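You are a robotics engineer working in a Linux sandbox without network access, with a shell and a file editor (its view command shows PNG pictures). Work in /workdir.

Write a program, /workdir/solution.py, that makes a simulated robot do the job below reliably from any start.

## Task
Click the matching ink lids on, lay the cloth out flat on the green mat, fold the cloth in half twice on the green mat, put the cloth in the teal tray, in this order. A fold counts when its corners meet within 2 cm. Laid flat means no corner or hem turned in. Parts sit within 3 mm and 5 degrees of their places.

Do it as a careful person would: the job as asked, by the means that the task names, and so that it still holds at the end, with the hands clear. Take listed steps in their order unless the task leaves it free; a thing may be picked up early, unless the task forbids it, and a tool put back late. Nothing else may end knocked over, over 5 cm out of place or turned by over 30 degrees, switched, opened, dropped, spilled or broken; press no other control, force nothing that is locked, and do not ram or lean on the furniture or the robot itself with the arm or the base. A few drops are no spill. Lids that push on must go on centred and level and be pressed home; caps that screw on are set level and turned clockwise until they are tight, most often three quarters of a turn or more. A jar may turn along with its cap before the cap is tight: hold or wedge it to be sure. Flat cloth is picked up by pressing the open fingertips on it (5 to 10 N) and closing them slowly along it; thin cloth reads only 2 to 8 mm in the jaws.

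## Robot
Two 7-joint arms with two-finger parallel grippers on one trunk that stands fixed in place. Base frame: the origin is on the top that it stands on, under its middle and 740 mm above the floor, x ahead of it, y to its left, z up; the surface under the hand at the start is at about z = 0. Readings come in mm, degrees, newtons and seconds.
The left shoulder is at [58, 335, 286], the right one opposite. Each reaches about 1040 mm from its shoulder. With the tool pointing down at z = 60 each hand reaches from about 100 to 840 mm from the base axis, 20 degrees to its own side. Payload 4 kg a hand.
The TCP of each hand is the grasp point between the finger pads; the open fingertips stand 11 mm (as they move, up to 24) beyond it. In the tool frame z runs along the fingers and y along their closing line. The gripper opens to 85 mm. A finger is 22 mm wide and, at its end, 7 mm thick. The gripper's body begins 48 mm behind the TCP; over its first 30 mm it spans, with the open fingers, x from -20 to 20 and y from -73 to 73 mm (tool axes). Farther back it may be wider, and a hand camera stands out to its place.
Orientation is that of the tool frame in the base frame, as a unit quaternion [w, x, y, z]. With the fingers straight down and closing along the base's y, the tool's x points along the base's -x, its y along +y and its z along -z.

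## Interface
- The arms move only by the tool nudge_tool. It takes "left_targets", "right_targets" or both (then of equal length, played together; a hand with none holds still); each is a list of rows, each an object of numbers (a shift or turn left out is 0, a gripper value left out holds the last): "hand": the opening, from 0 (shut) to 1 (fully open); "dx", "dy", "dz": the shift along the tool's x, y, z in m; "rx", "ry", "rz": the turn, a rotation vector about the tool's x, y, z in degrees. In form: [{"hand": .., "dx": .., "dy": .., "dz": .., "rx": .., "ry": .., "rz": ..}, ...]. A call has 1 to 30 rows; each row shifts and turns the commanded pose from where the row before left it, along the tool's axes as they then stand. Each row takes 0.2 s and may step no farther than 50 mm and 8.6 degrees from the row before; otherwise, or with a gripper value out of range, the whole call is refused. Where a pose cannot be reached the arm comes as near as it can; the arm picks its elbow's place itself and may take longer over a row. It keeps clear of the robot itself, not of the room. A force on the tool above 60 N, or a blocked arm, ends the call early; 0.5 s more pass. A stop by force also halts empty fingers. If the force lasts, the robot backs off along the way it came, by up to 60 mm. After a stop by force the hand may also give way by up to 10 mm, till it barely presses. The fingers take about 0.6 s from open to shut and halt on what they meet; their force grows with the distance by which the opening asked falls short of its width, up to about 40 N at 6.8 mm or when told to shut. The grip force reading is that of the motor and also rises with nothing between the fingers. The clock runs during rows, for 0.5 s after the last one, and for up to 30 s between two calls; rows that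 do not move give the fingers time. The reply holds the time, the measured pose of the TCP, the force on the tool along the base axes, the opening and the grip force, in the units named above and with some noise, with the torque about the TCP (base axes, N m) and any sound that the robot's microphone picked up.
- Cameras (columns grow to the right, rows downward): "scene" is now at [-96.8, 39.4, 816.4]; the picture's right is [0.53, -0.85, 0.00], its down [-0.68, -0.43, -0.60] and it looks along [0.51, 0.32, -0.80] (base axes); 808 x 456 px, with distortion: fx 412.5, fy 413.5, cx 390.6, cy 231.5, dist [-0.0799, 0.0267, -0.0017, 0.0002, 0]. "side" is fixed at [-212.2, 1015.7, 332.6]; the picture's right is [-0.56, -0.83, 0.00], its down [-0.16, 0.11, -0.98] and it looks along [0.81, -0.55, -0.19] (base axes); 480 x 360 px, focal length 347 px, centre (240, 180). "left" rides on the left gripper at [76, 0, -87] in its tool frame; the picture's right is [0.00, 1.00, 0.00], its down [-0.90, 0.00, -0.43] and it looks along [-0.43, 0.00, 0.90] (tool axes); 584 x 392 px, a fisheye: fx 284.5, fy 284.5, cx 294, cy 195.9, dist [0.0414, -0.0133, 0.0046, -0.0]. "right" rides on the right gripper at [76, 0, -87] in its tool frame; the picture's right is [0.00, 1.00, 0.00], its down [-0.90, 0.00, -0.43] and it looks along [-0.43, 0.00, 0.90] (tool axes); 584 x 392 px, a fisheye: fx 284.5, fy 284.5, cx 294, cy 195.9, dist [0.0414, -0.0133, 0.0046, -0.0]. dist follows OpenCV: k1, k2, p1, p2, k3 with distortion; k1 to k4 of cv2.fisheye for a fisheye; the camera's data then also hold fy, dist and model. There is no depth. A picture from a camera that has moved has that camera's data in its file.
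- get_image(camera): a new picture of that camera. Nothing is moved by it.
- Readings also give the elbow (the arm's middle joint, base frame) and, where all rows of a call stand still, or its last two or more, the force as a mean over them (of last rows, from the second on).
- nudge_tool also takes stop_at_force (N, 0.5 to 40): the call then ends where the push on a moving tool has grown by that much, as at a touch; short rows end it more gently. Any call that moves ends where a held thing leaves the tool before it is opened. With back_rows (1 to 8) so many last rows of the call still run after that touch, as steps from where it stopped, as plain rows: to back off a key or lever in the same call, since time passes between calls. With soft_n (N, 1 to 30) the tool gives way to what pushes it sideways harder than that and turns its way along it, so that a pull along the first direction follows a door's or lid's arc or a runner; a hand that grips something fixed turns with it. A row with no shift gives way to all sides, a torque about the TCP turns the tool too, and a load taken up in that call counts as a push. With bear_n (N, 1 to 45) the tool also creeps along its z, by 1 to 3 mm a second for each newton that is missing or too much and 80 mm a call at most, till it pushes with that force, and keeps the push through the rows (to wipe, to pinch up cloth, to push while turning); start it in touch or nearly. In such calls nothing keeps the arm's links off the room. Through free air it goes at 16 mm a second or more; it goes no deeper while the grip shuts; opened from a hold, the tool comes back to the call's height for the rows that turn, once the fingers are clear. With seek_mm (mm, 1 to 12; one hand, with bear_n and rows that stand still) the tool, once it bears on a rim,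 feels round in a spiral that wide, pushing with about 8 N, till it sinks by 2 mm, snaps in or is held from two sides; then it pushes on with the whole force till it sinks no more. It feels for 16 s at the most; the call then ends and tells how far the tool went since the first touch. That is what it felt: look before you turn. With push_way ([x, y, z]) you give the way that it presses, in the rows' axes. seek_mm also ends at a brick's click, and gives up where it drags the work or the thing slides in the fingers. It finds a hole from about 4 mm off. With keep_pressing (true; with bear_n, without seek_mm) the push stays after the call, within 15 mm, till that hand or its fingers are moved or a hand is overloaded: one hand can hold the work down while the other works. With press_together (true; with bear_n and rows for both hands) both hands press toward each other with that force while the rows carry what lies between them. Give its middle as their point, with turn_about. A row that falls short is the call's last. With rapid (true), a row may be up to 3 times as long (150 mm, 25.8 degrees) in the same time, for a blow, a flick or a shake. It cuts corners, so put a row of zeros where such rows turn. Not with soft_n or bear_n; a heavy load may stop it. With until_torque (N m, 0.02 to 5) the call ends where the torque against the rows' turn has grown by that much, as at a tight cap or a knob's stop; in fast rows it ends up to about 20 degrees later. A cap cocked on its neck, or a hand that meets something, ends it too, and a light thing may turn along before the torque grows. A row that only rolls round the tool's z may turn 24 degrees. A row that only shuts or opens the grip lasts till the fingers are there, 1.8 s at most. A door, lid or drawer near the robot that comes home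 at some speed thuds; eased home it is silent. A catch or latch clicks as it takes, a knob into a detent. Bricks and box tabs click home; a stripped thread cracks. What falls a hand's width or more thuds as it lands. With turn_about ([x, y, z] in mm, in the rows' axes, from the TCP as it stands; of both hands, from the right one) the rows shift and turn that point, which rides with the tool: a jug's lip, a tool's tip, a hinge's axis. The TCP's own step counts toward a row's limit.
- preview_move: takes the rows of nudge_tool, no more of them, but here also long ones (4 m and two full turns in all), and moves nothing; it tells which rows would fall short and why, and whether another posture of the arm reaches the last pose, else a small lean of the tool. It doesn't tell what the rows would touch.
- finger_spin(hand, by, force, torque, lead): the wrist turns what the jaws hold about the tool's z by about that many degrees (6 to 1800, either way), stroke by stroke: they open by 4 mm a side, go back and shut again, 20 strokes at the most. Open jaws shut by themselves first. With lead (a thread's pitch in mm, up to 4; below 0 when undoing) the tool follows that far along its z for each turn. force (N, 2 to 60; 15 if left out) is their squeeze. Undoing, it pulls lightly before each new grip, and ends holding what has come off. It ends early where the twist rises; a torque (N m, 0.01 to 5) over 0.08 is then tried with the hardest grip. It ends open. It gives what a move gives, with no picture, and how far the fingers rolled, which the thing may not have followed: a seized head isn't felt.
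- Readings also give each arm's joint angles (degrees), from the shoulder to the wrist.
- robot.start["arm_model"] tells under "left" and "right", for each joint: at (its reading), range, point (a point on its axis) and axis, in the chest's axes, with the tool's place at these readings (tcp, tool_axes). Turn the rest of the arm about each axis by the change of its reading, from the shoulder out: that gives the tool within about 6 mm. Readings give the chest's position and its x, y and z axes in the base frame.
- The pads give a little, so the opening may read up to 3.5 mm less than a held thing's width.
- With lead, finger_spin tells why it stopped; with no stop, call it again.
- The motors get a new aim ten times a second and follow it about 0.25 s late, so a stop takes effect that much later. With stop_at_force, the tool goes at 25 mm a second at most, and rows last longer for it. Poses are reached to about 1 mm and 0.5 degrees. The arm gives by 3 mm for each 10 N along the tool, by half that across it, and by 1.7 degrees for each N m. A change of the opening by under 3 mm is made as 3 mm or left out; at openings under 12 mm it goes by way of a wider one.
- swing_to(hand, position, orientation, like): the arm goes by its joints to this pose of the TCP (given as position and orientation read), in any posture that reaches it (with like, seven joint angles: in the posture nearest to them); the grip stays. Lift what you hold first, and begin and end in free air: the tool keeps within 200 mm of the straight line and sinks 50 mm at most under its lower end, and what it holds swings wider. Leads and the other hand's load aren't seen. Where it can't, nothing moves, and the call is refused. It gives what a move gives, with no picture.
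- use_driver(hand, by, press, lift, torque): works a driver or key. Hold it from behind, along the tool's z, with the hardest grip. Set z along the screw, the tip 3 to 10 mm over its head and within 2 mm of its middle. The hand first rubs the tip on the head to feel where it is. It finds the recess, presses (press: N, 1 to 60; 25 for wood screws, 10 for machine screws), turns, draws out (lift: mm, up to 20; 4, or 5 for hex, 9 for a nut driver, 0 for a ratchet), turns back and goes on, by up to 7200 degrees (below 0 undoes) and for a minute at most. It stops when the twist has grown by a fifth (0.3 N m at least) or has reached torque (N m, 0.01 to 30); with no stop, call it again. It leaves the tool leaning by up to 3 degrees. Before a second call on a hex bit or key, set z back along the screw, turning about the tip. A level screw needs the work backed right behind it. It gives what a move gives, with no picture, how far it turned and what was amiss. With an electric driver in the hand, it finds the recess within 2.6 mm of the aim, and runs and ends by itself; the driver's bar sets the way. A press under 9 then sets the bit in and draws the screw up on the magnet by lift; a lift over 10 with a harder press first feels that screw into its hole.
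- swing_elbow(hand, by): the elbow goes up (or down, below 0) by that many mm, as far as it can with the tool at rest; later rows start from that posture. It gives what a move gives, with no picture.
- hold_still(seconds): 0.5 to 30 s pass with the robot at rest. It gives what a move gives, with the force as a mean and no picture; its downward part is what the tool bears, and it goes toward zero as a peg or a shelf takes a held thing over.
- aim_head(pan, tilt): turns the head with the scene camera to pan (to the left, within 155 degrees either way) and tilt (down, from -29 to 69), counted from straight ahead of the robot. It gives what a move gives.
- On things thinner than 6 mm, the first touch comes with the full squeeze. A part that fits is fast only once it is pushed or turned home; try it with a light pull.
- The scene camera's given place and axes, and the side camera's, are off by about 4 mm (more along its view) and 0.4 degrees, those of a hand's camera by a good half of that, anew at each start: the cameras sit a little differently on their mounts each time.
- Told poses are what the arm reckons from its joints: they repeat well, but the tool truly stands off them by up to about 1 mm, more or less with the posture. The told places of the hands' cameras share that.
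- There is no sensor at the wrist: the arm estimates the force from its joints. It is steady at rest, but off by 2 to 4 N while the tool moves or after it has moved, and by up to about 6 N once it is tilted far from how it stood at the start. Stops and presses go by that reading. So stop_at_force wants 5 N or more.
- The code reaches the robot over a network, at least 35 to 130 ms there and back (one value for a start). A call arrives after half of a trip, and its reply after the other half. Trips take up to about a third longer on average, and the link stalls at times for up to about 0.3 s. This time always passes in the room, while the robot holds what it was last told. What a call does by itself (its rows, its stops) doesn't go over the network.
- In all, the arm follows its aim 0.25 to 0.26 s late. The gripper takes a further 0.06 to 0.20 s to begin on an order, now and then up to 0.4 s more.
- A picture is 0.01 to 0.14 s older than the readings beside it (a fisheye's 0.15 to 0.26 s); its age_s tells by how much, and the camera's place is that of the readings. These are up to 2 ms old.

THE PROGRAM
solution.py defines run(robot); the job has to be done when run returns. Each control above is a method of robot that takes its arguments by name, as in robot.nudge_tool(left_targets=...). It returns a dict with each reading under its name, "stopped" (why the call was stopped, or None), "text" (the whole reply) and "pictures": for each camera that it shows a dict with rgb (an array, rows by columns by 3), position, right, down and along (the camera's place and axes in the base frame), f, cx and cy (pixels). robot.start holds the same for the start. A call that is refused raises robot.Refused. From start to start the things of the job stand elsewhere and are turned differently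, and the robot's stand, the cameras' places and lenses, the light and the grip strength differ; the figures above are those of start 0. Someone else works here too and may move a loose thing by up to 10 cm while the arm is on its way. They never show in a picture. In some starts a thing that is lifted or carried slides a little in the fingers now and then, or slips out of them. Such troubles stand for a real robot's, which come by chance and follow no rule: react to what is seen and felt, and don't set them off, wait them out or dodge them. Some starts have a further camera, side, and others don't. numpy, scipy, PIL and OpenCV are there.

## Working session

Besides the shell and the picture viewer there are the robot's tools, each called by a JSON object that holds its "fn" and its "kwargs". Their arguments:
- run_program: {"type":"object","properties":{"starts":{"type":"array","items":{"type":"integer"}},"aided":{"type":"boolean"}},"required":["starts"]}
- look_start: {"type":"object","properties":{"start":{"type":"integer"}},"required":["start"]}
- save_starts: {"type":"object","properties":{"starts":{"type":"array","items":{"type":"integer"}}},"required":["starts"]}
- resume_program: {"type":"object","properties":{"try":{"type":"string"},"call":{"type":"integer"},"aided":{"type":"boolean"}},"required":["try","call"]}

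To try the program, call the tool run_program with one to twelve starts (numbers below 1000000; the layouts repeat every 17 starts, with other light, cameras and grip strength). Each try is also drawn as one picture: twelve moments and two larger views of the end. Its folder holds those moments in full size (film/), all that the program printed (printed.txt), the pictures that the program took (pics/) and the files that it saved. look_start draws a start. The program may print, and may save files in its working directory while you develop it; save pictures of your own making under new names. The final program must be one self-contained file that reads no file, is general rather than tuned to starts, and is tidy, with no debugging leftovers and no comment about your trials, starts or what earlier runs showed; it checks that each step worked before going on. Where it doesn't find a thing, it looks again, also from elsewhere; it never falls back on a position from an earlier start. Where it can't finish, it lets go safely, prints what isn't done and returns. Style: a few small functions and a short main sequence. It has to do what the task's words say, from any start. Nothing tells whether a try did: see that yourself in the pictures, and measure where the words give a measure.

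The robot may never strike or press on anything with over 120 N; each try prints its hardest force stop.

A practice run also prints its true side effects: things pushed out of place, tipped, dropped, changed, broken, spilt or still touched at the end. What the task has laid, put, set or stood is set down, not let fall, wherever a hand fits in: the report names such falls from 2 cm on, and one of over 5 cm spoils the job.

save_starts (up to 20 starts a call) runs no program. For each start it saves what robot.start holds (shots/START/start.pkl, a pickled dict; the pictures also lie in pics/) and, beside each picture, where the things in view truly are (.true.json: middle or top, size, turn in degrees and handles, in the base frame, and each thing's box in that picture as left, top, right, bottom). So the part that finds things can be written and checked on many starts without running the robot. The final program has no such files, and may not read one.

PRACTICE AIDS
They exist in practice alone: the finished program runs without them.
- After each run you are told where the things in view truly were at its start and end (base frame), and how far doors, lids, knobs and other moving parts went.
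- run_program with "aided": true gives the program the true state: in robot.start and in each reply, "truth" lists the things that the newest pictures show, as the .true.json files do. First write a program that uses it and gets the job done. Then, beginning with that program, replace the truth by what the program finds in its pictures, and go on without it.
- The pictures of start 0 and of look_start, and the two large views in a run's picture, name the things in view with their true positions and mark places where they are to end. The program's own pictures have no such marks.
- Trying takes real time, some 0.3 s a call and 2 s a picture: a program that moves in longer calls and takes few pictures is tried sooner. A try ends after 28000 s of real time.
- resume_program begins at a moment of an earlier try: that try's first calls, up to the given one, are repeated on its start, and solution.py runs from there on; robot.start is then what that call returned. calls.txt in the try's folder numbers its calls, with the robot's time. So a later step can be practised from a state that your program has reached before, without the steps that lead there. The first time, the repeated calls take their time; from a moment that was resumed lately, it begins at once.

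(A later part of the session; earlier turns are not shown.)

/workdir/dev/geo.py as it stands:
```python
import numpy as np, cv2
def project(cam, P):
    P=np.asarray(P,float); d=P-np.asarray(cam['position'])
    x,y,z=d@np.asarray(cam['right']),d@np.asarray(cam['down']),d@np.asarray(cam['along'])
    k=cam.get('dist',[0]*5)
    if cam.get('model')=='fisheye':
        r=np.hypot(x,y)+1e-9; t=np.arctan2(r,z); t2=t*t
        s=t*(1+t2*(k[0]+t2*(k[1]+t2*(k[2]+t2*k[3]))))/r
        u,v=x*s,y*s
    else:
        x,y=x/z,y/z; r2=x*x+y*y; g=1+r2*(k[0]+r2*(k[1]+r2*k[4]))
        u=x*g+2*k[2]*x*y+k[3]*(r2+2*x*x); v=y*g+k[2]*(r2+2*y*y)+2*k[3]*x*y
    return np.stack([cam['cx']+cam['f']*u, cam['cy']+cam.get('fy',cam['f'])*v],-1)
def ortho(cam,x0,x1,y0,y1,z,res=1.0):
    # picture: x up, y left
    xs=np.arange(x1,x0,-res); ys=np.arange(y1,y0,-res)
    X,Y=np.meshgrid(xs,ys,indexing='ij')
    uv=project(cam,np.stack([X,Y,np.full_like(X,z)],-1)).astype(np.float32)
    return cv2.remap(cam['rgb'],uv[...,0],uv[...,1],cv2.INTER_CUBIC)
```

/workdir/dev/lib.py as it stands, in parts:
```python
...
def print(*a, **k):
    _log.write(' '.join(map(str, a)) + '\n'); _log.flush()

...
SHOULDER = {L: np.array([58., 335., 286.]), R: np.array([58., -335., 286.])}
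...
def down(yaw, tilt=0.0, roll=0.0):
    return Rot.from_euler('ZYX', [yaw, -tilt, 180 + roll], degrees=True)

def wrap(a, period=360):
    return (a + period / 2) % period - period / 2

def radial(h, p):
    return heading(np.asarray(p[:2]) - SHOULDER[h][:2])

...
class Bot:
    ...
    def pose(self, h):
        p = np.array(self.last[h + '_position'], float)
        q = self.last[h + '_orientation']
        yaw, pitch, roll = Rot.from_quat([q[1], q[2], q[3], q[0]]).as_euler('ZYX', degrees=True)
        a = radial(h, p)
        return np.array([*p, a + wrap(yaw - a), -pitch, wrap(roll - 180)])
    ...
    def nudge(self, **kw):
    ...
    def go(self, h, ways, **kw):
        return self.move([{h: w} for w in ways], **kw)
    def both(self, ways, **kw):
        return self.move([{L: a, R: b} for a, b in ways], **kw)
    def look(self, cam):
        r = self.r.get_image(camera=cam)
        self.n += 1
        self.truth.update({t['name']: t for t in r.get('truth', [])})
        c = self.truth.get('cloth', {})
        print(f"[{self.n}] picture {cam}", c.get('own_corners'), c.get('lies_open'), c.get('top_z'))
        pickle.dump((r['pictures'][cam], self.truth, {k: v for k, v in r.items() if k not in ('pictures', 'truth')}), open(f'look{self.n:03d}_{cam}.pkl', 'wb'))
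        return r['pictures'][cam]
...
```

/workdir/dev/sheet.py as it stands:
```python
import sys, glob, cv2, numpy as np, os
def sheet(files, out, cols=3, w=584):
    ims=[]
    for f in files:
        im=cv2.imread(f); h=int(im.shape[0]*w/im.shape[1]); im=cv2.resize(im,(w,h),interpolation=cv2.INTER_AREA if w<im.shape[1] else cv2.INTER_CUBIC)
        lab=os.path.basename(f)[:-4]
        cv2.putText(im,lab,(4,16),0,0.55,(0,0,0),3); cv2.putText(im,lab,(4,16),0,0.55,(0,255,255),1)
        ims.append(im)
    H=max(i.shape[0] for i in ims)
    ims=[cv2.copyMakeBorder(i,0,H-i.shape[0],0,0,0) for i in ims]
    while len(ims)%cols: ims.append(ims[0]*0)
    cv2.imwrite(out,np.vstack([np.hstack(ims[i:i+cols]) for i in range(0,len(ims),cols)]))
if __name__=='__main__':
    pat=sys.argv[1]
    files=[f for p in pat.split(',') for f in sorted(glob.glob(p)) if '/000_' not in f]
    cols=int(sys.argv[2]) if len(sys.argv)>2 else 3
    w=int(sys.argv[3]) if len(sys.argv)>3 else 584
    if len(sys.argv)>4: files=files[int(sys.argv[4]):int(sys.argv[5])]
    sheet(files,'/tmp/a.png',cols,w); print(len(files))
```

View /tmp/a.png

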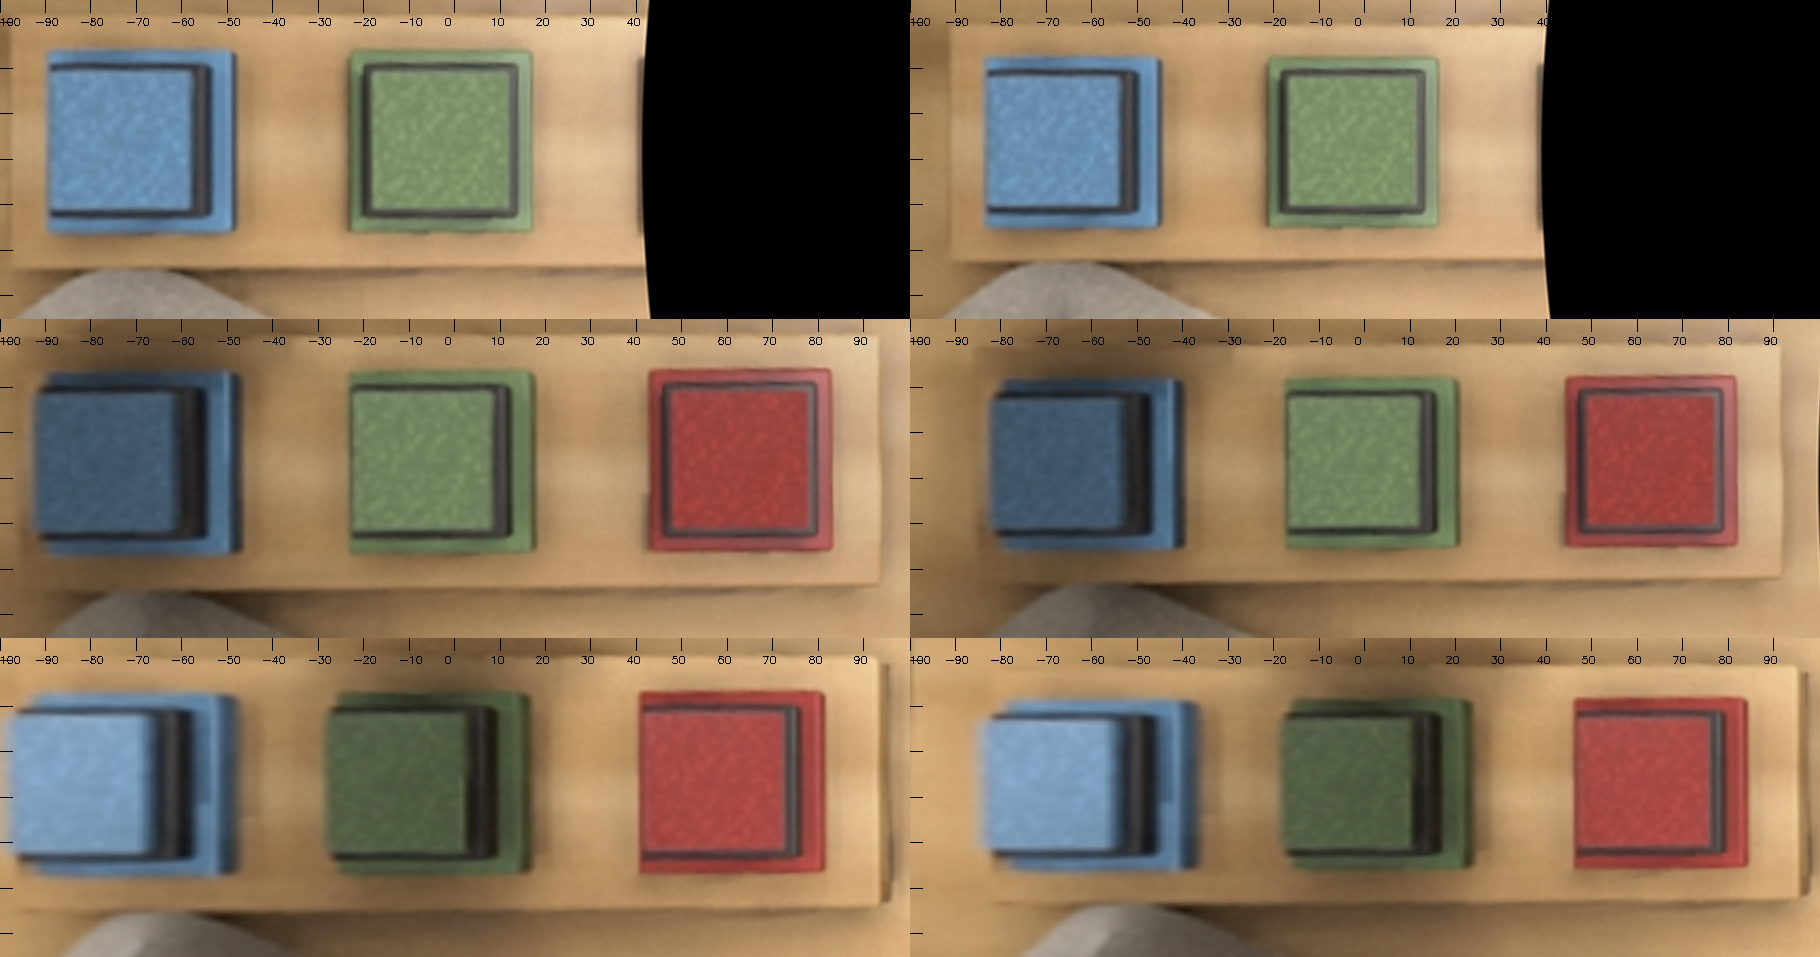

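```bash
cd /workdir; cat > dev/colstat.py <<'EOF'
import sys,pickle,glob,json,numpy as np,cv2
sys.path.insert(0,'/workdir/dev')
from geo import *
way=lambda a: np.array([np.cos(np.radians(a)),np.sin(np.radians(a))])
def samp(cam,c,z,r,n=300):
    rng=np.random.default_rng(0)
    P=np.c_[np.array(c[:2])+rng.uniform(-r,r,(n,2)),np.full(n,z)]
    uv=project(cam,P).round().astype(int); H,W=cam['rgb'].shape[:2]
    ok=(uv[:,0]>=0)&(uv[:,0]<W)&(uv[:,1]>=0)&(uv[:,1]<H)
    if ok.sum()<20: return np.full(3,np.nan)
    p=cam['rgb'][uv[ok,1],uv[ok,0]].astype(float)+4
    l=np.log(p); return np.median(np.c_[l[:,0]-l[:,1],l[:,2]-l[:,1],l[:,1]],0)
def row(cam,T):
    M=np.array(T['green mat']['top'][:2])
    w=samp(cam,M-200*way(45)-300*way(135),0,60)
    o=[w]
    for n,z,r in (('red ink pad lid',16,10),('green ink pad lid',16,10),('blue ink pad lid',16,10),('cloth',25,20)):
        o.append(samp(cam,T[n]['centre'],z,r)-w)
    o.append(samp(cam,M-100*way(45)-60*way(135),2,60)-w)
    o.append(samp(cam,T['cloth tray']['top'],4,60)-w if 'cloth tray' in T else np.full(3,np.nan))
    return ' | '.join('%5.2f %5.2f %5.2f'%tuple(v) for v in o)
print('wood | red | green | blue | cloth | mat | tray')
for s in range(17):
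    S=pickle.load(open(f'shots/{s}/start.pkl','rb'))
    T={t['name']:t for t in json.load(open(glob.glob(f'shots/{s}/pics/*scene*.true.json')[0]))['things']}
    print('%2d'%s,row(S['pictures']['scene'],T))
for f in sorted(glob.glob('runs/009_*/look002_left.pkl')):
    cam,T,_=pickle.load(open(f,'rb')); print(f[14:16],row(cam,T))
EOF
python3 dev/colstat.py
```

```text
wood | red | green | blue | cloth | mat | tray
 0  0.15 -0.38  5.18 |  0.44  0.32 -0.67 | -0.34  0.09 -0.01 | -0.46  0.54 -0.11 | -0.14  0.26 -0.13 | -0.63  0.21 -0.19 | -0.41  0.39 -0.04
 1  0.12 -0.25  4.02 |  0.54  0.24  0.59 | -0.33 -0.04  1.08 | -0.43  0.45  1.19 | -0.10  0.17  0.97 | -0.62  0.14  0.97 | -0.40  0.31  1.09
 2  0.13 -0.27  5.09 |  0.43  0.29 -0.44 | -0.34  0.05  0.11 | -0.45  0.49  0.16 | -0.14  0.23 -0.08 | -0.64  0.18 -0.14 | -0.20  0.32 -1.20
 3  0.16 -0.32  5.32 |  0.28  0.32 -0.37 | -0.33  0.05 -0.21 | -0.37  0.46  0.06 | -0.11  0.21 -0.24 | -0.60  0.21 -0.16 | -0.40  0.36  0.04
 4  0.20 -0.30  3.86 |  0.35  0.27  0.89 | -0.33 -0.00  1.28 | -0.42  0.47  1.39 | -0.13  0.21  1.33 | -0.61  0.15  1.04 | -0.15  0.28  0.84
 5  0.16 -0.31  5.09 |  0.41  0.31 -0.53 | -0.33  0.06 -0.05 | -0.48  0.52 -0.09 | -0.12  0.23 -0.09 | -0.62  0.20 -0.12 | -0.42  0.37  0.01
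 6  0.19 -0.34  4.45 |  0.57  0.26 -0.16 | -0.35  0.02  0.40 | -0.49  0.53  0.45 | -0.14  0.25  0.60 | -0.62  0.19  0.48 | -0.40  0.36  0.65
 7  0.22 -0.40  5.02 |  0.34  0.33 -0.29 | -0.34  0.03 -0.19 | -0.48  0.55 -0.05 | -0.13  0.25 -0.11 | -0.62  0.20 -0.16 | -0.40  0.38  0.03
 8  0.23 -0.35  4.88 |  0.41  0.31 -0.26 | -0.32  0.07  0.27 | -0.45  0.53  0.30 | -0.13  0.25  0.25 | -0.62  0.18  0.02 | -0.18  0.34 -0.75
 9  0.18 -0.38  5.11 |  0.45  0.30 -0.52 | -0.33  0.02 -0.13 | -0.44  0.53  0.05 | -0.13  0.26  0.03 | -0.61  0.19 -0.11 | -0.39  0.37 -0.00
10  0.01 -0.04  4.85 |  0.68 -0.05 -0.39 | -0.17 -0.31  0.05 | -0.28  0.22  0.41 | -0.00 -0.03  0.38 | -0.48 -0.08  0.29 | -0.26  0.08  0.48
11  0.19 -0.32  5.19 |  0.43  0.29 -0.56 | -0.33  0.02 -0.12 | -0.44  0.50 -0.01 | -0.11  0.20 -0.27 | -0.60  0.18 -0.17 | -0.39  0.35 -0.09
12  0.22 -0.39  5.10 |  0.58  0.29 -0.77 | -0.33  0.04 -0.01 | -0.48  0.55  0.02 | -0.15  0.26 -0.08 | -0.63  0.20 -0.19 | -0.40  0.38 -0.04
13  0.19 -0.35  5.02 |  0.47  0.32 -0.69 | -0.34  0.07 -0.09 | -0.51  0.55 -0.20 | -0.15  0.27 -0.05 | -0.64  0.21 -0.20 | -0.42  0.40 -0.05
14  0.24 -0.40  5.09 |  0.40  0.33 -0.37 | -0.33  0.11  0.13 | -0.46  0.54  0.16 | -0.14  0.26 -0.18 | -0.62  0.22 -0.17 | -0.39  0.39 -0.03
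15  0.13 -0.26  4.90 |  0.32  0.30 -0.12 | -0.31  0.06  0.14 | -0.42  0.48  0.27 | -0.12  0.22  0.13 | -0.60  0.19  0.13 | -0.39  0.34  0.27
16  0.15 -0.29  5.21 |  0.28  0.33 -0.27 | -0.33  0.10  0.13 | -0.44  0.48  0.14 | -0.14  0.25 -0.07 | -0.62  0.20 -0.17 | -0.37  0.36 -0.48
1/  0.17 -0.33  5.32 |  0.42  0.32 -0.41 | -0.34  0.09  0.08 | -0.53  0.53 -0.01 | -0.15  0.26 -0.05 | -0.57  0.22 -0.15 |   nan   nan   nan
10  0.14 -0.33  5.37 |  0.63  0.26 -0.76 | -0.34  0.06  0.08 | -0.51  0.48  0.03 | -0.15  0.27  0.00 | -0.55  0.21 -0.17 |   nan   nan   nan
14  0.02 -0.38  5.53 |  0.70  0.25 -0.71 | -0.12  0.07  0.02 | -0.25  0.38  0.02 |  0.04  0.26 -0.11 | -0.36  0.23 -0.10 |   nan   nan   nan
15  0.13 -0.24  5.34 |  0.69  0.25 -0.78 | -0.34  0.03  0.03 | -0.48  0.43  0.02 | -0.14  0.26 -0.12 | -0.57  0.22 -0.18 |   nan   nan   nan
2/  0.14 -0.31  5.21 |  0.67  0.25 -0.71 | -0.34  0.09  0.13 | -0.53  0.54  0.08 | -0.15  0.27  0.07 | -0.58  0.23 -0.13 |   nan   nan   nan
3/  0.17 -0.32  5.34 |  0.69  0.25 -0.80 | -0.34  0.04  0.04 | -0.50  0.50  0.02 | -0.15  0.26 -0.04 | -0.55  0.23 -0.11 |   nan   nan   nan
6/  0.22 -0.37  5.09 |  0.66  0.28 -0.74 | -0.36  0.07  0.08 | -0.52  0.57  0.06 | -0.16  0.28 -0.21 | -0.59  0.24 -0.15 |   nan   nan   nan
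9/  0.05 -0.39  5.50 |  0.68  0.26 -0.68 | -0.13  0.07  0.05 | -0.28  0.39  0.06 | -0.04  0.29  0.04 | -0.35  0.23 -0.11 |   nan   nan   nan
```

```bash
cd /workdir; python3 dev/sheet.py 'runs/009_start14/pics/002_left.png,runs/009_start14/pics/007_left.png,runs/009_start9/pics/002_left.png,runs/009_start9/pics/007_left.png,runs/009_start3/pics/002_left.png,runs/009_start3/pics/01*left.png,runs/009_start1/pics/01*left.png,runs/009_start6/pics/01*left.png' 4 480; for s in 3 9 14 15; do grep -A3 GRASP runs/009_start$s/log.txt | grep -v picture| cut -c1-150; done
```

```text
16
GRASP [211. 338.  70. 209.  19.]
[10] t=16.4 real=11 l n=28 p=[211.0, 337.2, 69.7, -151.0, 19.0, -0.0] F=[-0.1, -0.3, 0.6] w=85.2 gf=0.0 
[-59.8, 47.9, -69.8, 140.9, 46.3, 48.2, 102.5]
GRASP [330. 474.  70. -15.   0.]
[12] t=22.2 real=10 l n=22 p=[330.1, 474.3, 69.8, -14.8, 0.1, -0.2] F=[-0.3, -1.3, 0.3] w=85.2 gf=0.0 
[-50.0, 28.5, -28.2, 130.1, 29.0, 27.4, 13.3]
GRASP [279. 420.  70. 419.  -1.]
[14] t=25.8 real=6 l n=14 p=[278.4, 420.0, 70.0, 59.1, -1.1, 0.1] F=[-0.9, -1.9, -0.6] w=85.2 gf=0.1 
[-34.4, 21.5, -13.7, 141.7, 13.7, 18.8, -50.5]
GRASP [327. 316.  70. -46.   0.]
[10] t=12.9 real=7 l n=17 p=[327.1, 315.6, 70.2, -45.9, -0.0, 0.0] F=[0.5, 0.6, 0.9] w=85.2 gf=0.1 
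[-17.0, 24.9, -25.4, 136.9, 27.8, 22.7, 13.7]
GRASP [408. 451.  70. 407.   0.]
[12] t=16.7 real=7 l n=16 p=[408.4, 451.0, 69.9, 47.1, 0.2, -0.2] F=[-1.1, -2.1, 1.0] w=85.2 gf=0.0 
[-23.9, 30.1, -6.0, 119.7, 5.6, 30.2, -33.2]
GRASP [285. 251.  70. -65.   0.]
[14] t=21.5 real=7 l n=19 p=[284.8, 250.8, 70.1, -65.0, 0.1, -0.1] F=[1.8, 1.7, -0.1] w=85.2 gf=0.1 
[-4.0, 23.6, -29.2, 141.8, 33.5, 20.6, 10.1]
GRASP [243. 337.  70. -35. -13.]
[10] t=14.5 real=6 l n=14 p=[241.7, 336.4, 71.0, -34.8, -13.1, -0.1] F=[1.0, 1.0, 0.6] w=85.2 gf=0.0 
[-2.3, 23.0, -12.5, 142.1, 21.5, 29.1, 4.9]
GRASP [328. 430.  70.  45.   0.]
[12] t=18.2 real=7 l n=15 p=[327.5, 429.8, 70.7, 45.0, -0.3, -0.1] F=[0.7, 1.6, -0.7] w=85.2 gf=0.1 
[-18.7, 23.6, 2.9, 134.4, -3.6, 22.4, -20.4]
GRASP [281. 387.  70.  47.  -3.]
[14] t=20.9 real=5 l n=6 p=[280.5, 387.9, 70.7, 46.8, -3.1, 0.3] F=[0.0, 0.8, 0.1] w=85.2 gf=0.0 
[-15.2, 20.6, 1.9, 141.9, -5.7, 20.4, -24.3]
GRASP [241. 335.  70. 318. -14.]
[10] t=13.3 real=6 l n=15 p=[240.2, 335.5, 70.8, -41.9, -14.2, -0.2] F=[-0.5, 0.5, 0.6] w=85.3 gf=0.1 
[-17.1, 27.5, -35.8, 141.7, 38.9, 35.6, -11.2]
GRASP [345. 403.  70.  50.   0.]
[12] t=17.2 real=7 l n=16 p=[344.7, 403.1, 70.1, 50.1, -0.2, -0.3] F=[0.0, 0.6, 1.0] w=85.3 gf=0.0 
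[-26.6, 25.3, -15.1, 132.6, 15.5, 23.6, -51.3]
GRASP [246. 223.  70. 307.  -4.]
[14] t=21.6 real=8 l n=17 p=[245.7, 223.6, 70.4, -53.0, -4.1, -0.1] F=[0.1, -0.1, 0.2] w=85.3 gf=0.1 
[0.9, 25.9, -39.5, 142.3, 40.3, 27.0, -22.6]
```

View /tmp/a.png

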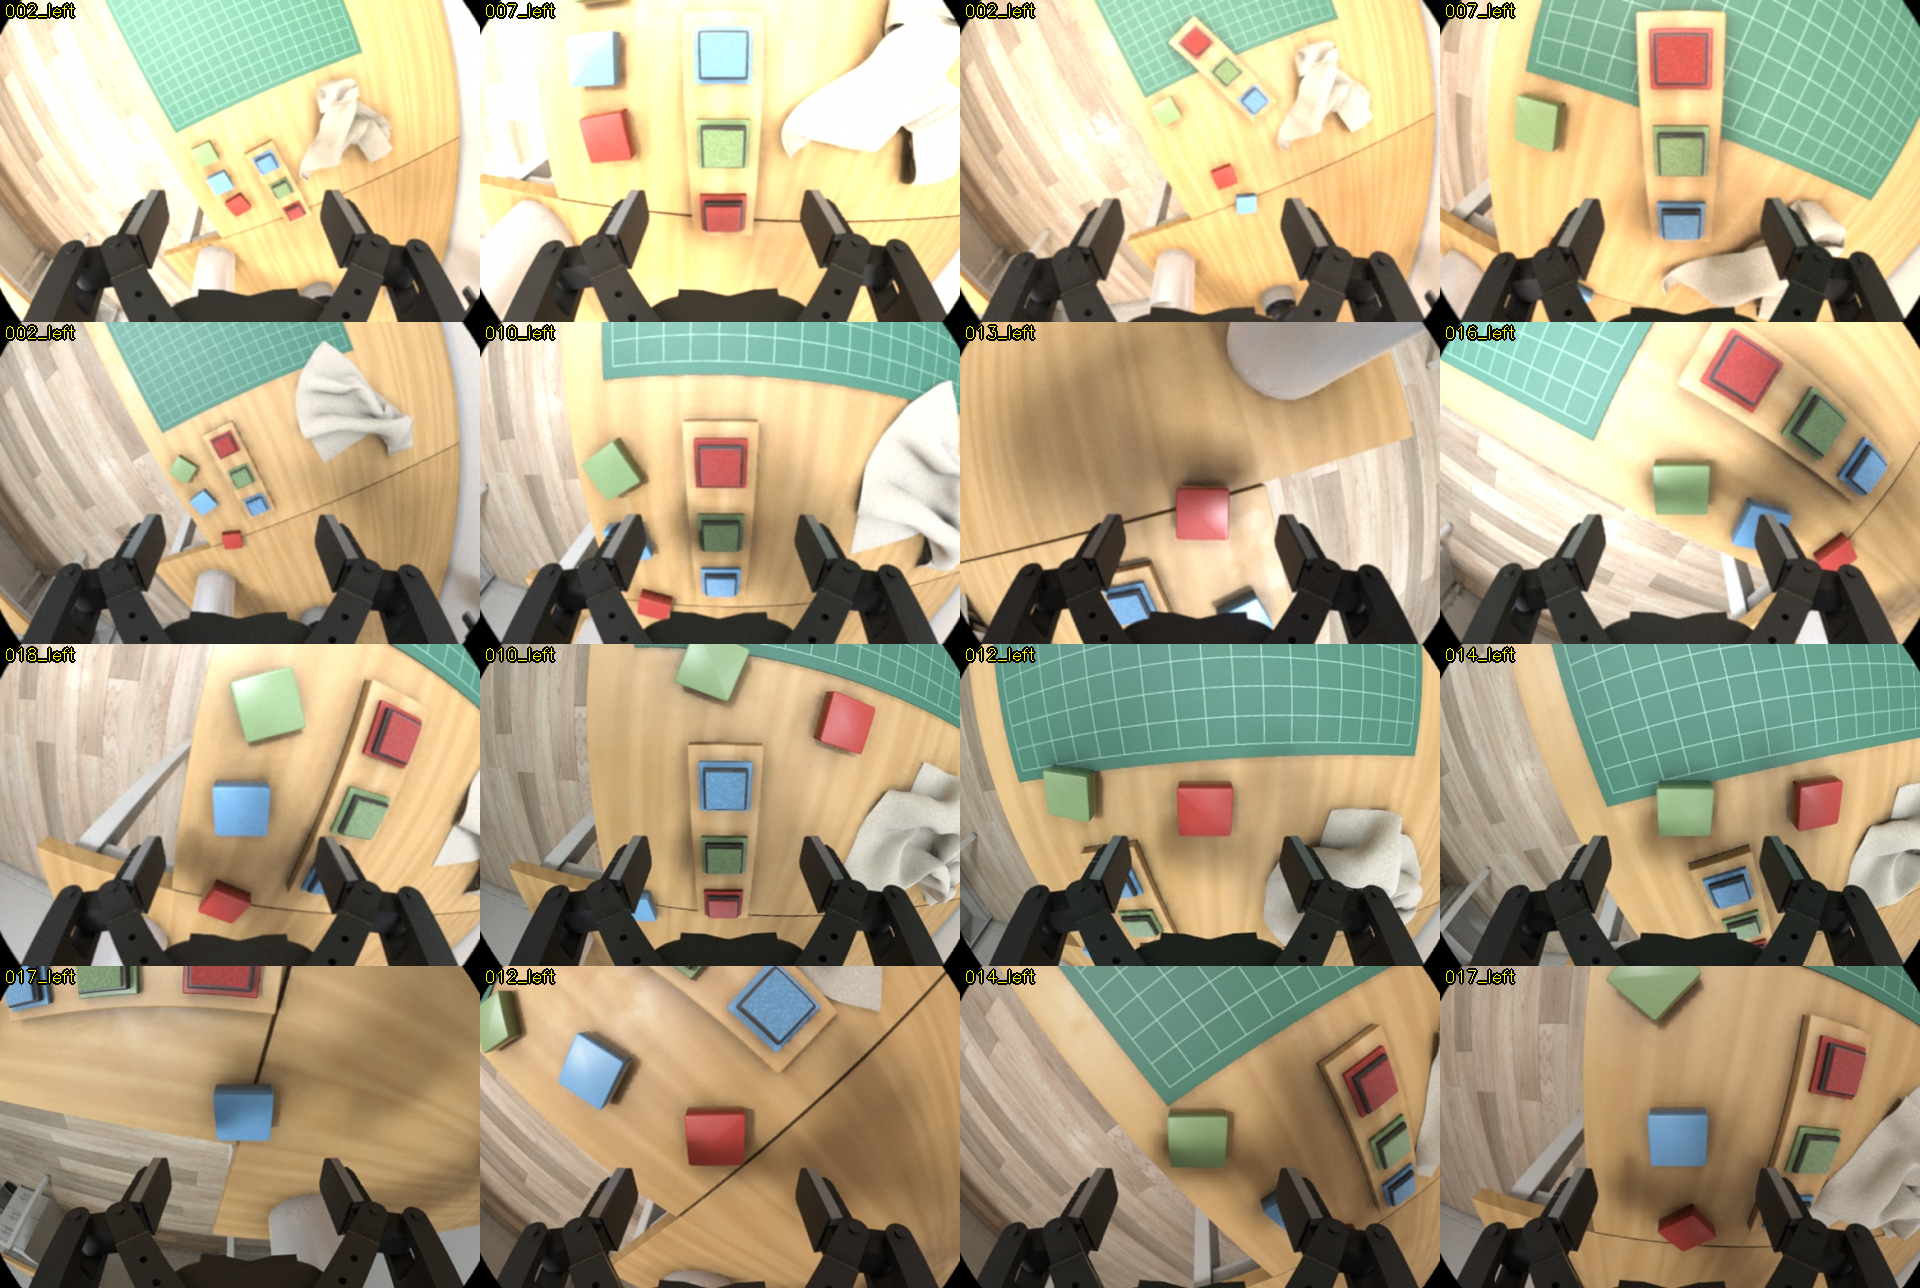

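```bash
cd /workdir; python3 dev/sheet.py 'runs/009_start14/pics/*_left.png,runs/009_start14/pics/003_scene.png' 3 584; cat runs/009_start14/pics/007_left.json
```

```text
8
{"position": [353.3, 323.7, 171.6], "right": [0.7672, -0.6415, 0.0004], "down": [-0.578, -0.691, 0.4341], "along": [-0.2782, -0.3332, -0.9009], "f": 284.5, "cx": 294.0, "cy": 195.9, "fy": 284.5, "dist": [0.0414, -0.0133, 0.0046, -0.0], "model": "fisheye", "age_s": 0.221}
```

View /tmp/a.png

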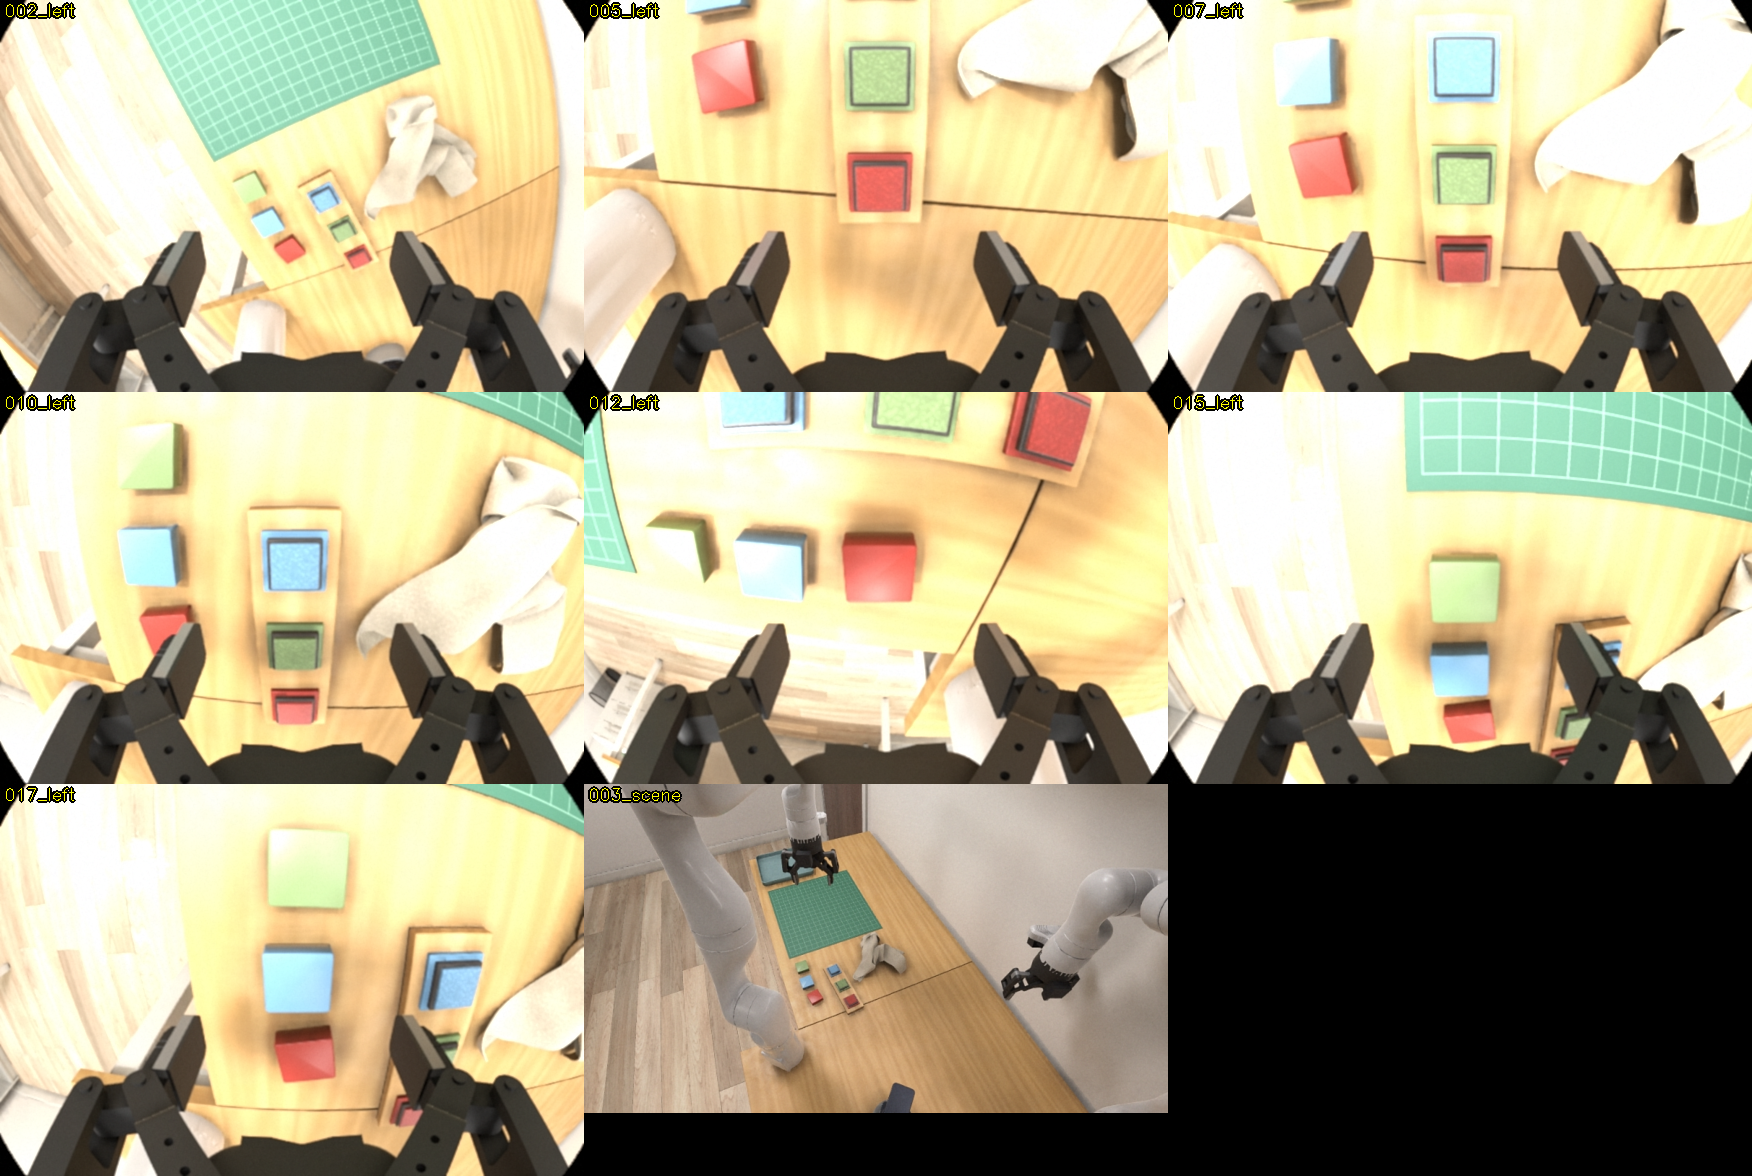

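```bash
cd /workdir; cat > dev/e4.py <<'EOF'

def wrist_gap(h, p):
    return np.linalg.norm(np.array(p[:3]) - 310 * down(p[3], p[4]).apply([0, 0, 1]) - SHOULDER[h])

def ok(p):
    wr = np.array(p[:3]) - 310 * down(p[3], p[4]).apply([0, 0, 1])
    return 256 < wrist_gap(L, p) < 718 and abs(wrap(p[3] - radial(L, wr))) < 160

def at(xy, z, yaw, t, w=None):
    return (*(np.array([*xy, z]) - 15 * down(yaw, t).apply([0, 0, 1])), yaw, t, w)

def run(robot):
    b = Bot(robot)
    T = dict(b.truth)
    blk = np.array(T['ink pad block']['centre'][:2]); by = T['ink pad block']['yaw']
    b.both([((440, 400, 200, 20, 0, 85), (330, -200, 240, 20, 0, 85))])
    for c, s in (('red', -65), ('green', 0), ('blue', 65)):
        t = T[c + ' ink pad lid']
        lid = t['centre'][:2]; pad = blk + s * way(by)
        opts = [(abs(tl) + .01 * abs(wrap(y1)) + .01 * abs(wrap(y2)), y1, y2, tl) for y1 in t['yaw'] + 90 * np.arange(4) for y2 in (by, by + 180)
                for tl in np.arange(-12, 40.) if ok(at(lid, 10, y1, tl)) and ok(at(pad, 30, y2, tl))]
        _, y1, y2, tl = min(opts)
        zg = 10 + 11 * abs(np.sin(np.radians(tl)))
        b.go(L, [(*b.cmd[L][:2], 120, *b.cmd[L][3:5], 60), at(lid, 100, y1, tl, 60), at(lid - 40 * way(y1), 55, y1, tl, 60)])
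        b.look(L)
        b.go(L, [at(lid, 40, y1, tl, 54), at(lid, zg, y1, tl, 54)], speed=20)
        b.go(L, [at(lid, zg, y1, tl, 0)])
        b.look(L)
        b.go(L, [at(lid, 90, y1, tl), at(pad, 90, y2, tl), at(pad - 40 * way(y2), 64, y2, tl)])
        b.look(L)
        off = float(b.rng.choice([0, 1.5, 3])); ang = float(b.rng.choice([0, 90, 180, 270]))
        print('PARAM', c, 'tilt', tl, 'off', off, ang)
        pad = pad + off * way(y2 + ang)
        b.go(L, [at(pad, zg + 40, y2, tl), at(pad, zg + 29, y2, tl)], speed=15)
        b.go(L, [at(pad, zg + 8, y2, tl)], speed=2, stop_at_force=8)
        pw = down(y2, tl).inv().apply([0, 0, -1]).tolist()
        b.nudge(left_targets=[{}] * 12, bear_n=25, push_way=pw)
        b.cmd[L] = b.pose(L)
        print('DEPTH', c, round(b.pose(L)[2] - at(pad, zg, y2, tl)[2], 1))
        b.look(L)
        b.go(L, [(*b.cmd[L][:5], 54)])
        b.go(L, [at(pad, 70, y2, tl), at(pad - 40 * way(y2), 71, y2, tl)])
        b.look(L)
        print('RESULT', c, b.truth[c + ' ink pad lid'], blk + s * way(by))
EOF
cat dev/lib.py dev/e4.py > solution.py
```

```text
(no output)
```

{"fn": "run_program", "kwargs": {"starts": [1,2,3,9,14,6], "aided": true}}

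```text
start 1: the program ran to its end; ended at 63 s after 44 calls; force stops 0; side effects: none; picture: runs/010_start1/film.png
truly, at the start (base frame, mm): ink pad block middle [363.0, 317.0, 13.0], turned 52.0 degrees; red ink pad lid middle [507.0, 352.0, 8.0], turned 130.0 degrees; green ink pad lid middle [449.0, 441.0, 9.0], turned -60.0 degrees; blue ink pad lid middle [233.0, 311.0, 8.0], turned -33.0 degrees; cloth middle [550.0, 144.0, 18.0], its own corners [[617.0, 91.0, 1.0], [548.0, 20.0, 1.0], [426.0, 128.0, 15.0], [573.0, 268.0, 2.0]], 36% lying open; green mat top [677.0, 500.0, 2.0], turned -135.0 degrees; cloth tray top [901.0, 737.0, 4.0], turned -135.0 degrees
truly, at the end (base frame, mm): ink pad block middle [361.0, 318.0, 13.0], turned 52.0 degrees; red ink pad lid middle [446.0, 298.0, 8.0], turned 130.0 degrees; green ink pad lid middle [421.0, 406.0, 16.0], turned -38.0 degrees; blue ink pad lid middle [233.0, 311.0, 8.0], turned -33.0 degrees; cloth middle [550.0, 144.0, 18.0], its own corners [[617.0, 91.0, 1.0], [548.0, 20.0, 1.0], [426.0, 128.0, 15.0], [573.0, 268.0, 2.0]], 36% lying open; green mat top [677.0, 500.0, 2.0], turned -135.0 degrees; cloth tray top [901.0, 737.0, 4.0], turned -135.0 degrees

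start 2: the program crashed; ended at 44 s after 29 calls; force stops 0; side effects: none; picture: runs/010_start2/film.png
truly, at the start (base frame, mm): ink pad block middle [448.0, 412.0, 14.0], turned -151.0 degrees; red ink pad lid middle [294.0, 367.0, 8.0], turned -138.0 degrees; green ink pad lid middle [371.0, 479.0, 8.0], turned 5.0 degrees; blue ink pad lid middle [190.0, 344.0, 8.0], turned -15.0 degrees; cloth middle [503.0, 239.0, 19.0], its own corners [[552.0, 176.0, 1.0], [464.0, 150.0, 3.0], [380.0, 269.0, 22.0], [561.0, 263.0, 3.0]], 23% lying open; green mat top [641.0, 535.0, 2.0], turned -135.0 degrees; cloth tray top [830.0, 792.0, 4.0], turned -133.0 degrees
truly, at the end (base frame, mm): ink pad block middle [447.0, 412.0, 14.0], turned -151.0 degrees; red ink pad lid middle [502.0, 443.0, 28.0], turned -151.0 degrees; green ink pad lid middle [446.0, 412.0, 27.0], turned 29.0 degrees; blue ink pad lid middle [190.0, 344.0, 8.0], turned -15.0 degrees; cloth middle [503.0, 239.0, 19.0], its own corners [[552.0, 176.0, 1.0], [464.0, 150.0, 3.0], [380.0, 269.0, 22.0], [561.0, 263.0, 3.0]], 23% lying open; green mat top [641.0, 535.0, 2.0], turned -135.0 degrees; cloth tray top [830.0, 792.0, 4.0], turned -133.0 degrees
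Traceback (most recent call last):
  File "solution.py", line 157, in run
    _, y1, y2, tl = min(opts)
                    ~~~^^^^^^
ValueError: min() iterable argument is empty

start 3: the program ran to its end; ended at 72 s after 47 calls; force stops 0; side effects: ink lid red on the floor; picture: runs/010_start3/film.png
truly, at the start (base frame, mm): ink pad block middle [356.0, 371.0, 13.0], turned -134.0 degrees; red ink pad lid middle [211.0, 338.0, 8.0], turned -61.0 degrees; green ink pad lid middle [330.0, 474.0, 8.0], turned -105.0 degrees; blue ink pad lid middle [279.0, 420.0, 8.0], turned 149.0 degrees; cloth middle [541.0, 203.0, 19.0], its own corners [[579.0, 148.0, 1.0], [493.0, 109.0, 1.0], [429.0, 236.0, 1.0], [623.0, 327.0, 4.0]], 33% lying open; green mat top [641.0, 535.0, 2.0], turned -135.0 degrees; cloth tray top [822.0, 819.0, 4.0], turned -135.0 degrees
truly, at the end (base frame, mm): ink pad block middle [357.0, 372.0, 13.0], turned -134.0 degrees; red ink pad lid middle [114.0, 81.0, -732.0], turned -178.0 degrees; green ink pad lid middle [357.0, 372.0, 25.0], turned -44.0 degrees; blue ink pad lid middle [312.0, 325.0, 25.0], turned 136.0 degrees; cloth middle [541.0, 203.0, 19.0], its own corners [[579.0, 148.0, 1.0], [493.0, 109.0, 1.0], [429.0, 236.0, 1.0], [623.0, 327.0, 4.0]], 33% lying open; green mat top [641.0, 535.0, 2.0], turned -135.0 degrees; cloth tray top [822.0, 819.0, 4.0], turned -135.0 degrees; letter u block middle [283.0, 64.0, -233.0], turned -133.0 degrees

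start 9: the program ran to its end; ended at 61 s after 43 calls; force stops 0; side effects: none; picture: runs/010_start9/film.png
truly, at the start (base frame, mm): ink pad block middle [502.0, 384.0, 14.0], turned -114.0 degrees; red ink pad lid middle [327.0, 316.0, 8.0], turned -136.0 degrees; green ink pad lid middle [408.0, 451.0, 8.0], turned 137.0 degrees; blue ink pad lid middle [285.0, 251.0, 8.0], turned -65.0 degrees; cloth middle [538.0, 204.0, 19.0], its own corners [[587.0, 141.0, 1.0], [499.0, 115.0, 3.0], [416.0, 234.0, 22.0], [596.0, 227.0, 3.0]], 23% lying open; green mat top [677.0, 500.0, 2.0], turned -135.0 degrees; cloth tray top [885.0, 737.0, 4.0], turned -135.0 degrees
truly, at the end (base frame, mm): ink pad block middle [501.0, 381.0, 14.0], turned -114.0 degrees; red ink pad lid middle [533.0, 437.0, 31.0], turned -115.0 degrees; green ink pad lid middle [501.0, 381.0, 27.0], turned -113.0 degrees; blue ink pad lid middle [475.0, 323.0, 26.0], turned -24.0 degrees; cloth middle [538.0, 204.0, 19.0], its own corners [[587.0, 141.0, 1.0], [499.0, 115.0, 3.0], [416.0, 234.0, 22.0], [596.0, 227.0, 3.0]], 23% lying open; green mat top [677.0, 500.0, 2.0], turned -135.0 degrees; cloth tray top [885.0, 737.0, 4.0], turned -135.0 degrees

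start 14: the program ran to its end; ended at 56 s after 45 calls; force stops 0; side effects: none; picture: runs/010_start14/film.png
truly, at the start (base frame, mm): ink pad block middle [311.0, 273.0, 13.0], turned 50.0 degrees; red ink pad lid middle [243.0, 337.0, 8.0], turned -35.0 degrees; green ink pad lid middle [328.0, 430.0, 8.0], turned -135.0 degrees; blue ink pad lid middle [281.0, 387.0, 8.0], turned -133.0 degrees; cloth middle [468.0, 204.0, 19.0], its own corners [[517.0, 141.0, 1.0], [428.0, 115.0, 3.0], [345.0, 234.0, 22.0], [525.0, 227.0, 3.0]], 23% lying open; green mat top [606.0, 500.0, 2.0], turned -135.0 degrees; cloth tray top [783.0, 780.0, 4.0], turned -137.0 degrees
truly, at the end (base frame, mm): ink pad block middle [310.0, 274.0, 13.0], turned 51.0 degrees; red ink pad lid middle [254.0, 304.0, 8.0], turned -127.0 degrees; green ink pad lid middle [328.0, 430.0, 8.0], turned -135.0 degrees; blue ink pad lid middle [227.0, 375.0, 8.0], turned -116.0 degrees; cloth middle [468.0, 204.0, 19.0], its own corners [[517.0, 141.0, 1.0], [428.0, 115.0, 3.0], [345.0, 234.0, 22.0], [525.0, 227.0, 3.0]], 23% lying open; green mat top [606.0, 500.0, 2.0], turned -135.0 degrees; cloth tray top [783.0, 780.0, 4.0], turned -137.0 degrees

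start 6: the program ran to its end; ended at 65 s after 43 calls; force stops 0; side effects: none; picture: runs/010_start6/film.png
truly, at the start (base frame, mm): ink pad block middle [422.0, 308.0, 13.0], turned -132.0 degrees; red ink pad lid middle [294.0, 296.0, 8.0], turned -1.0 degrees; green ink pad lid middle [398.0, 469.0, 8.0], turned -170.0 degrees; blue ink pad lid middle [345.0, 378.0, 8.0], turned -127.0 degrees; cloth middle [510.0, 174.0, 19.0], its own corners [[578.0, 130.0, 1.0], [493.0, 73.0, 1.0], [384.0, 180.0, 1.0], [574.0, 274.0, 2.0]], 32% lying open; green mat top [677.0, 500.0, 2.0], turned -135.0 degrees; cloth tray top [897.0, 734.0, 4.0], turned -132.0 degrees
truly, at the end (base frame, mm): ink pad block middle [422.0, 309.0, 13.0], turned -132.0 degrees; red ink pad lid middle [470.0, 361.0, 29.0], turned 48.0 degrees; green ink pad lid middle [422.0, 309.0, 25.0], turned -132.0 degrees; blue ink pad lid middle [384.0, 257.0, 29.0], turned -42.0 degrees; cloth middle [510.0, 174.0, 19.0], its own corners [[578.0, 130.0, 1.0], [493.0, 73.0, 1.0], [384.0, 180.0, 1.0], [574.0, 274.0, 2.0]], 32% lying open; green mat top [677.0, 500.0, 2.0], turned -135.0 degrees; cloth tray top [897.0, 734.0, 4.0], turned -132.0 degrees
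```

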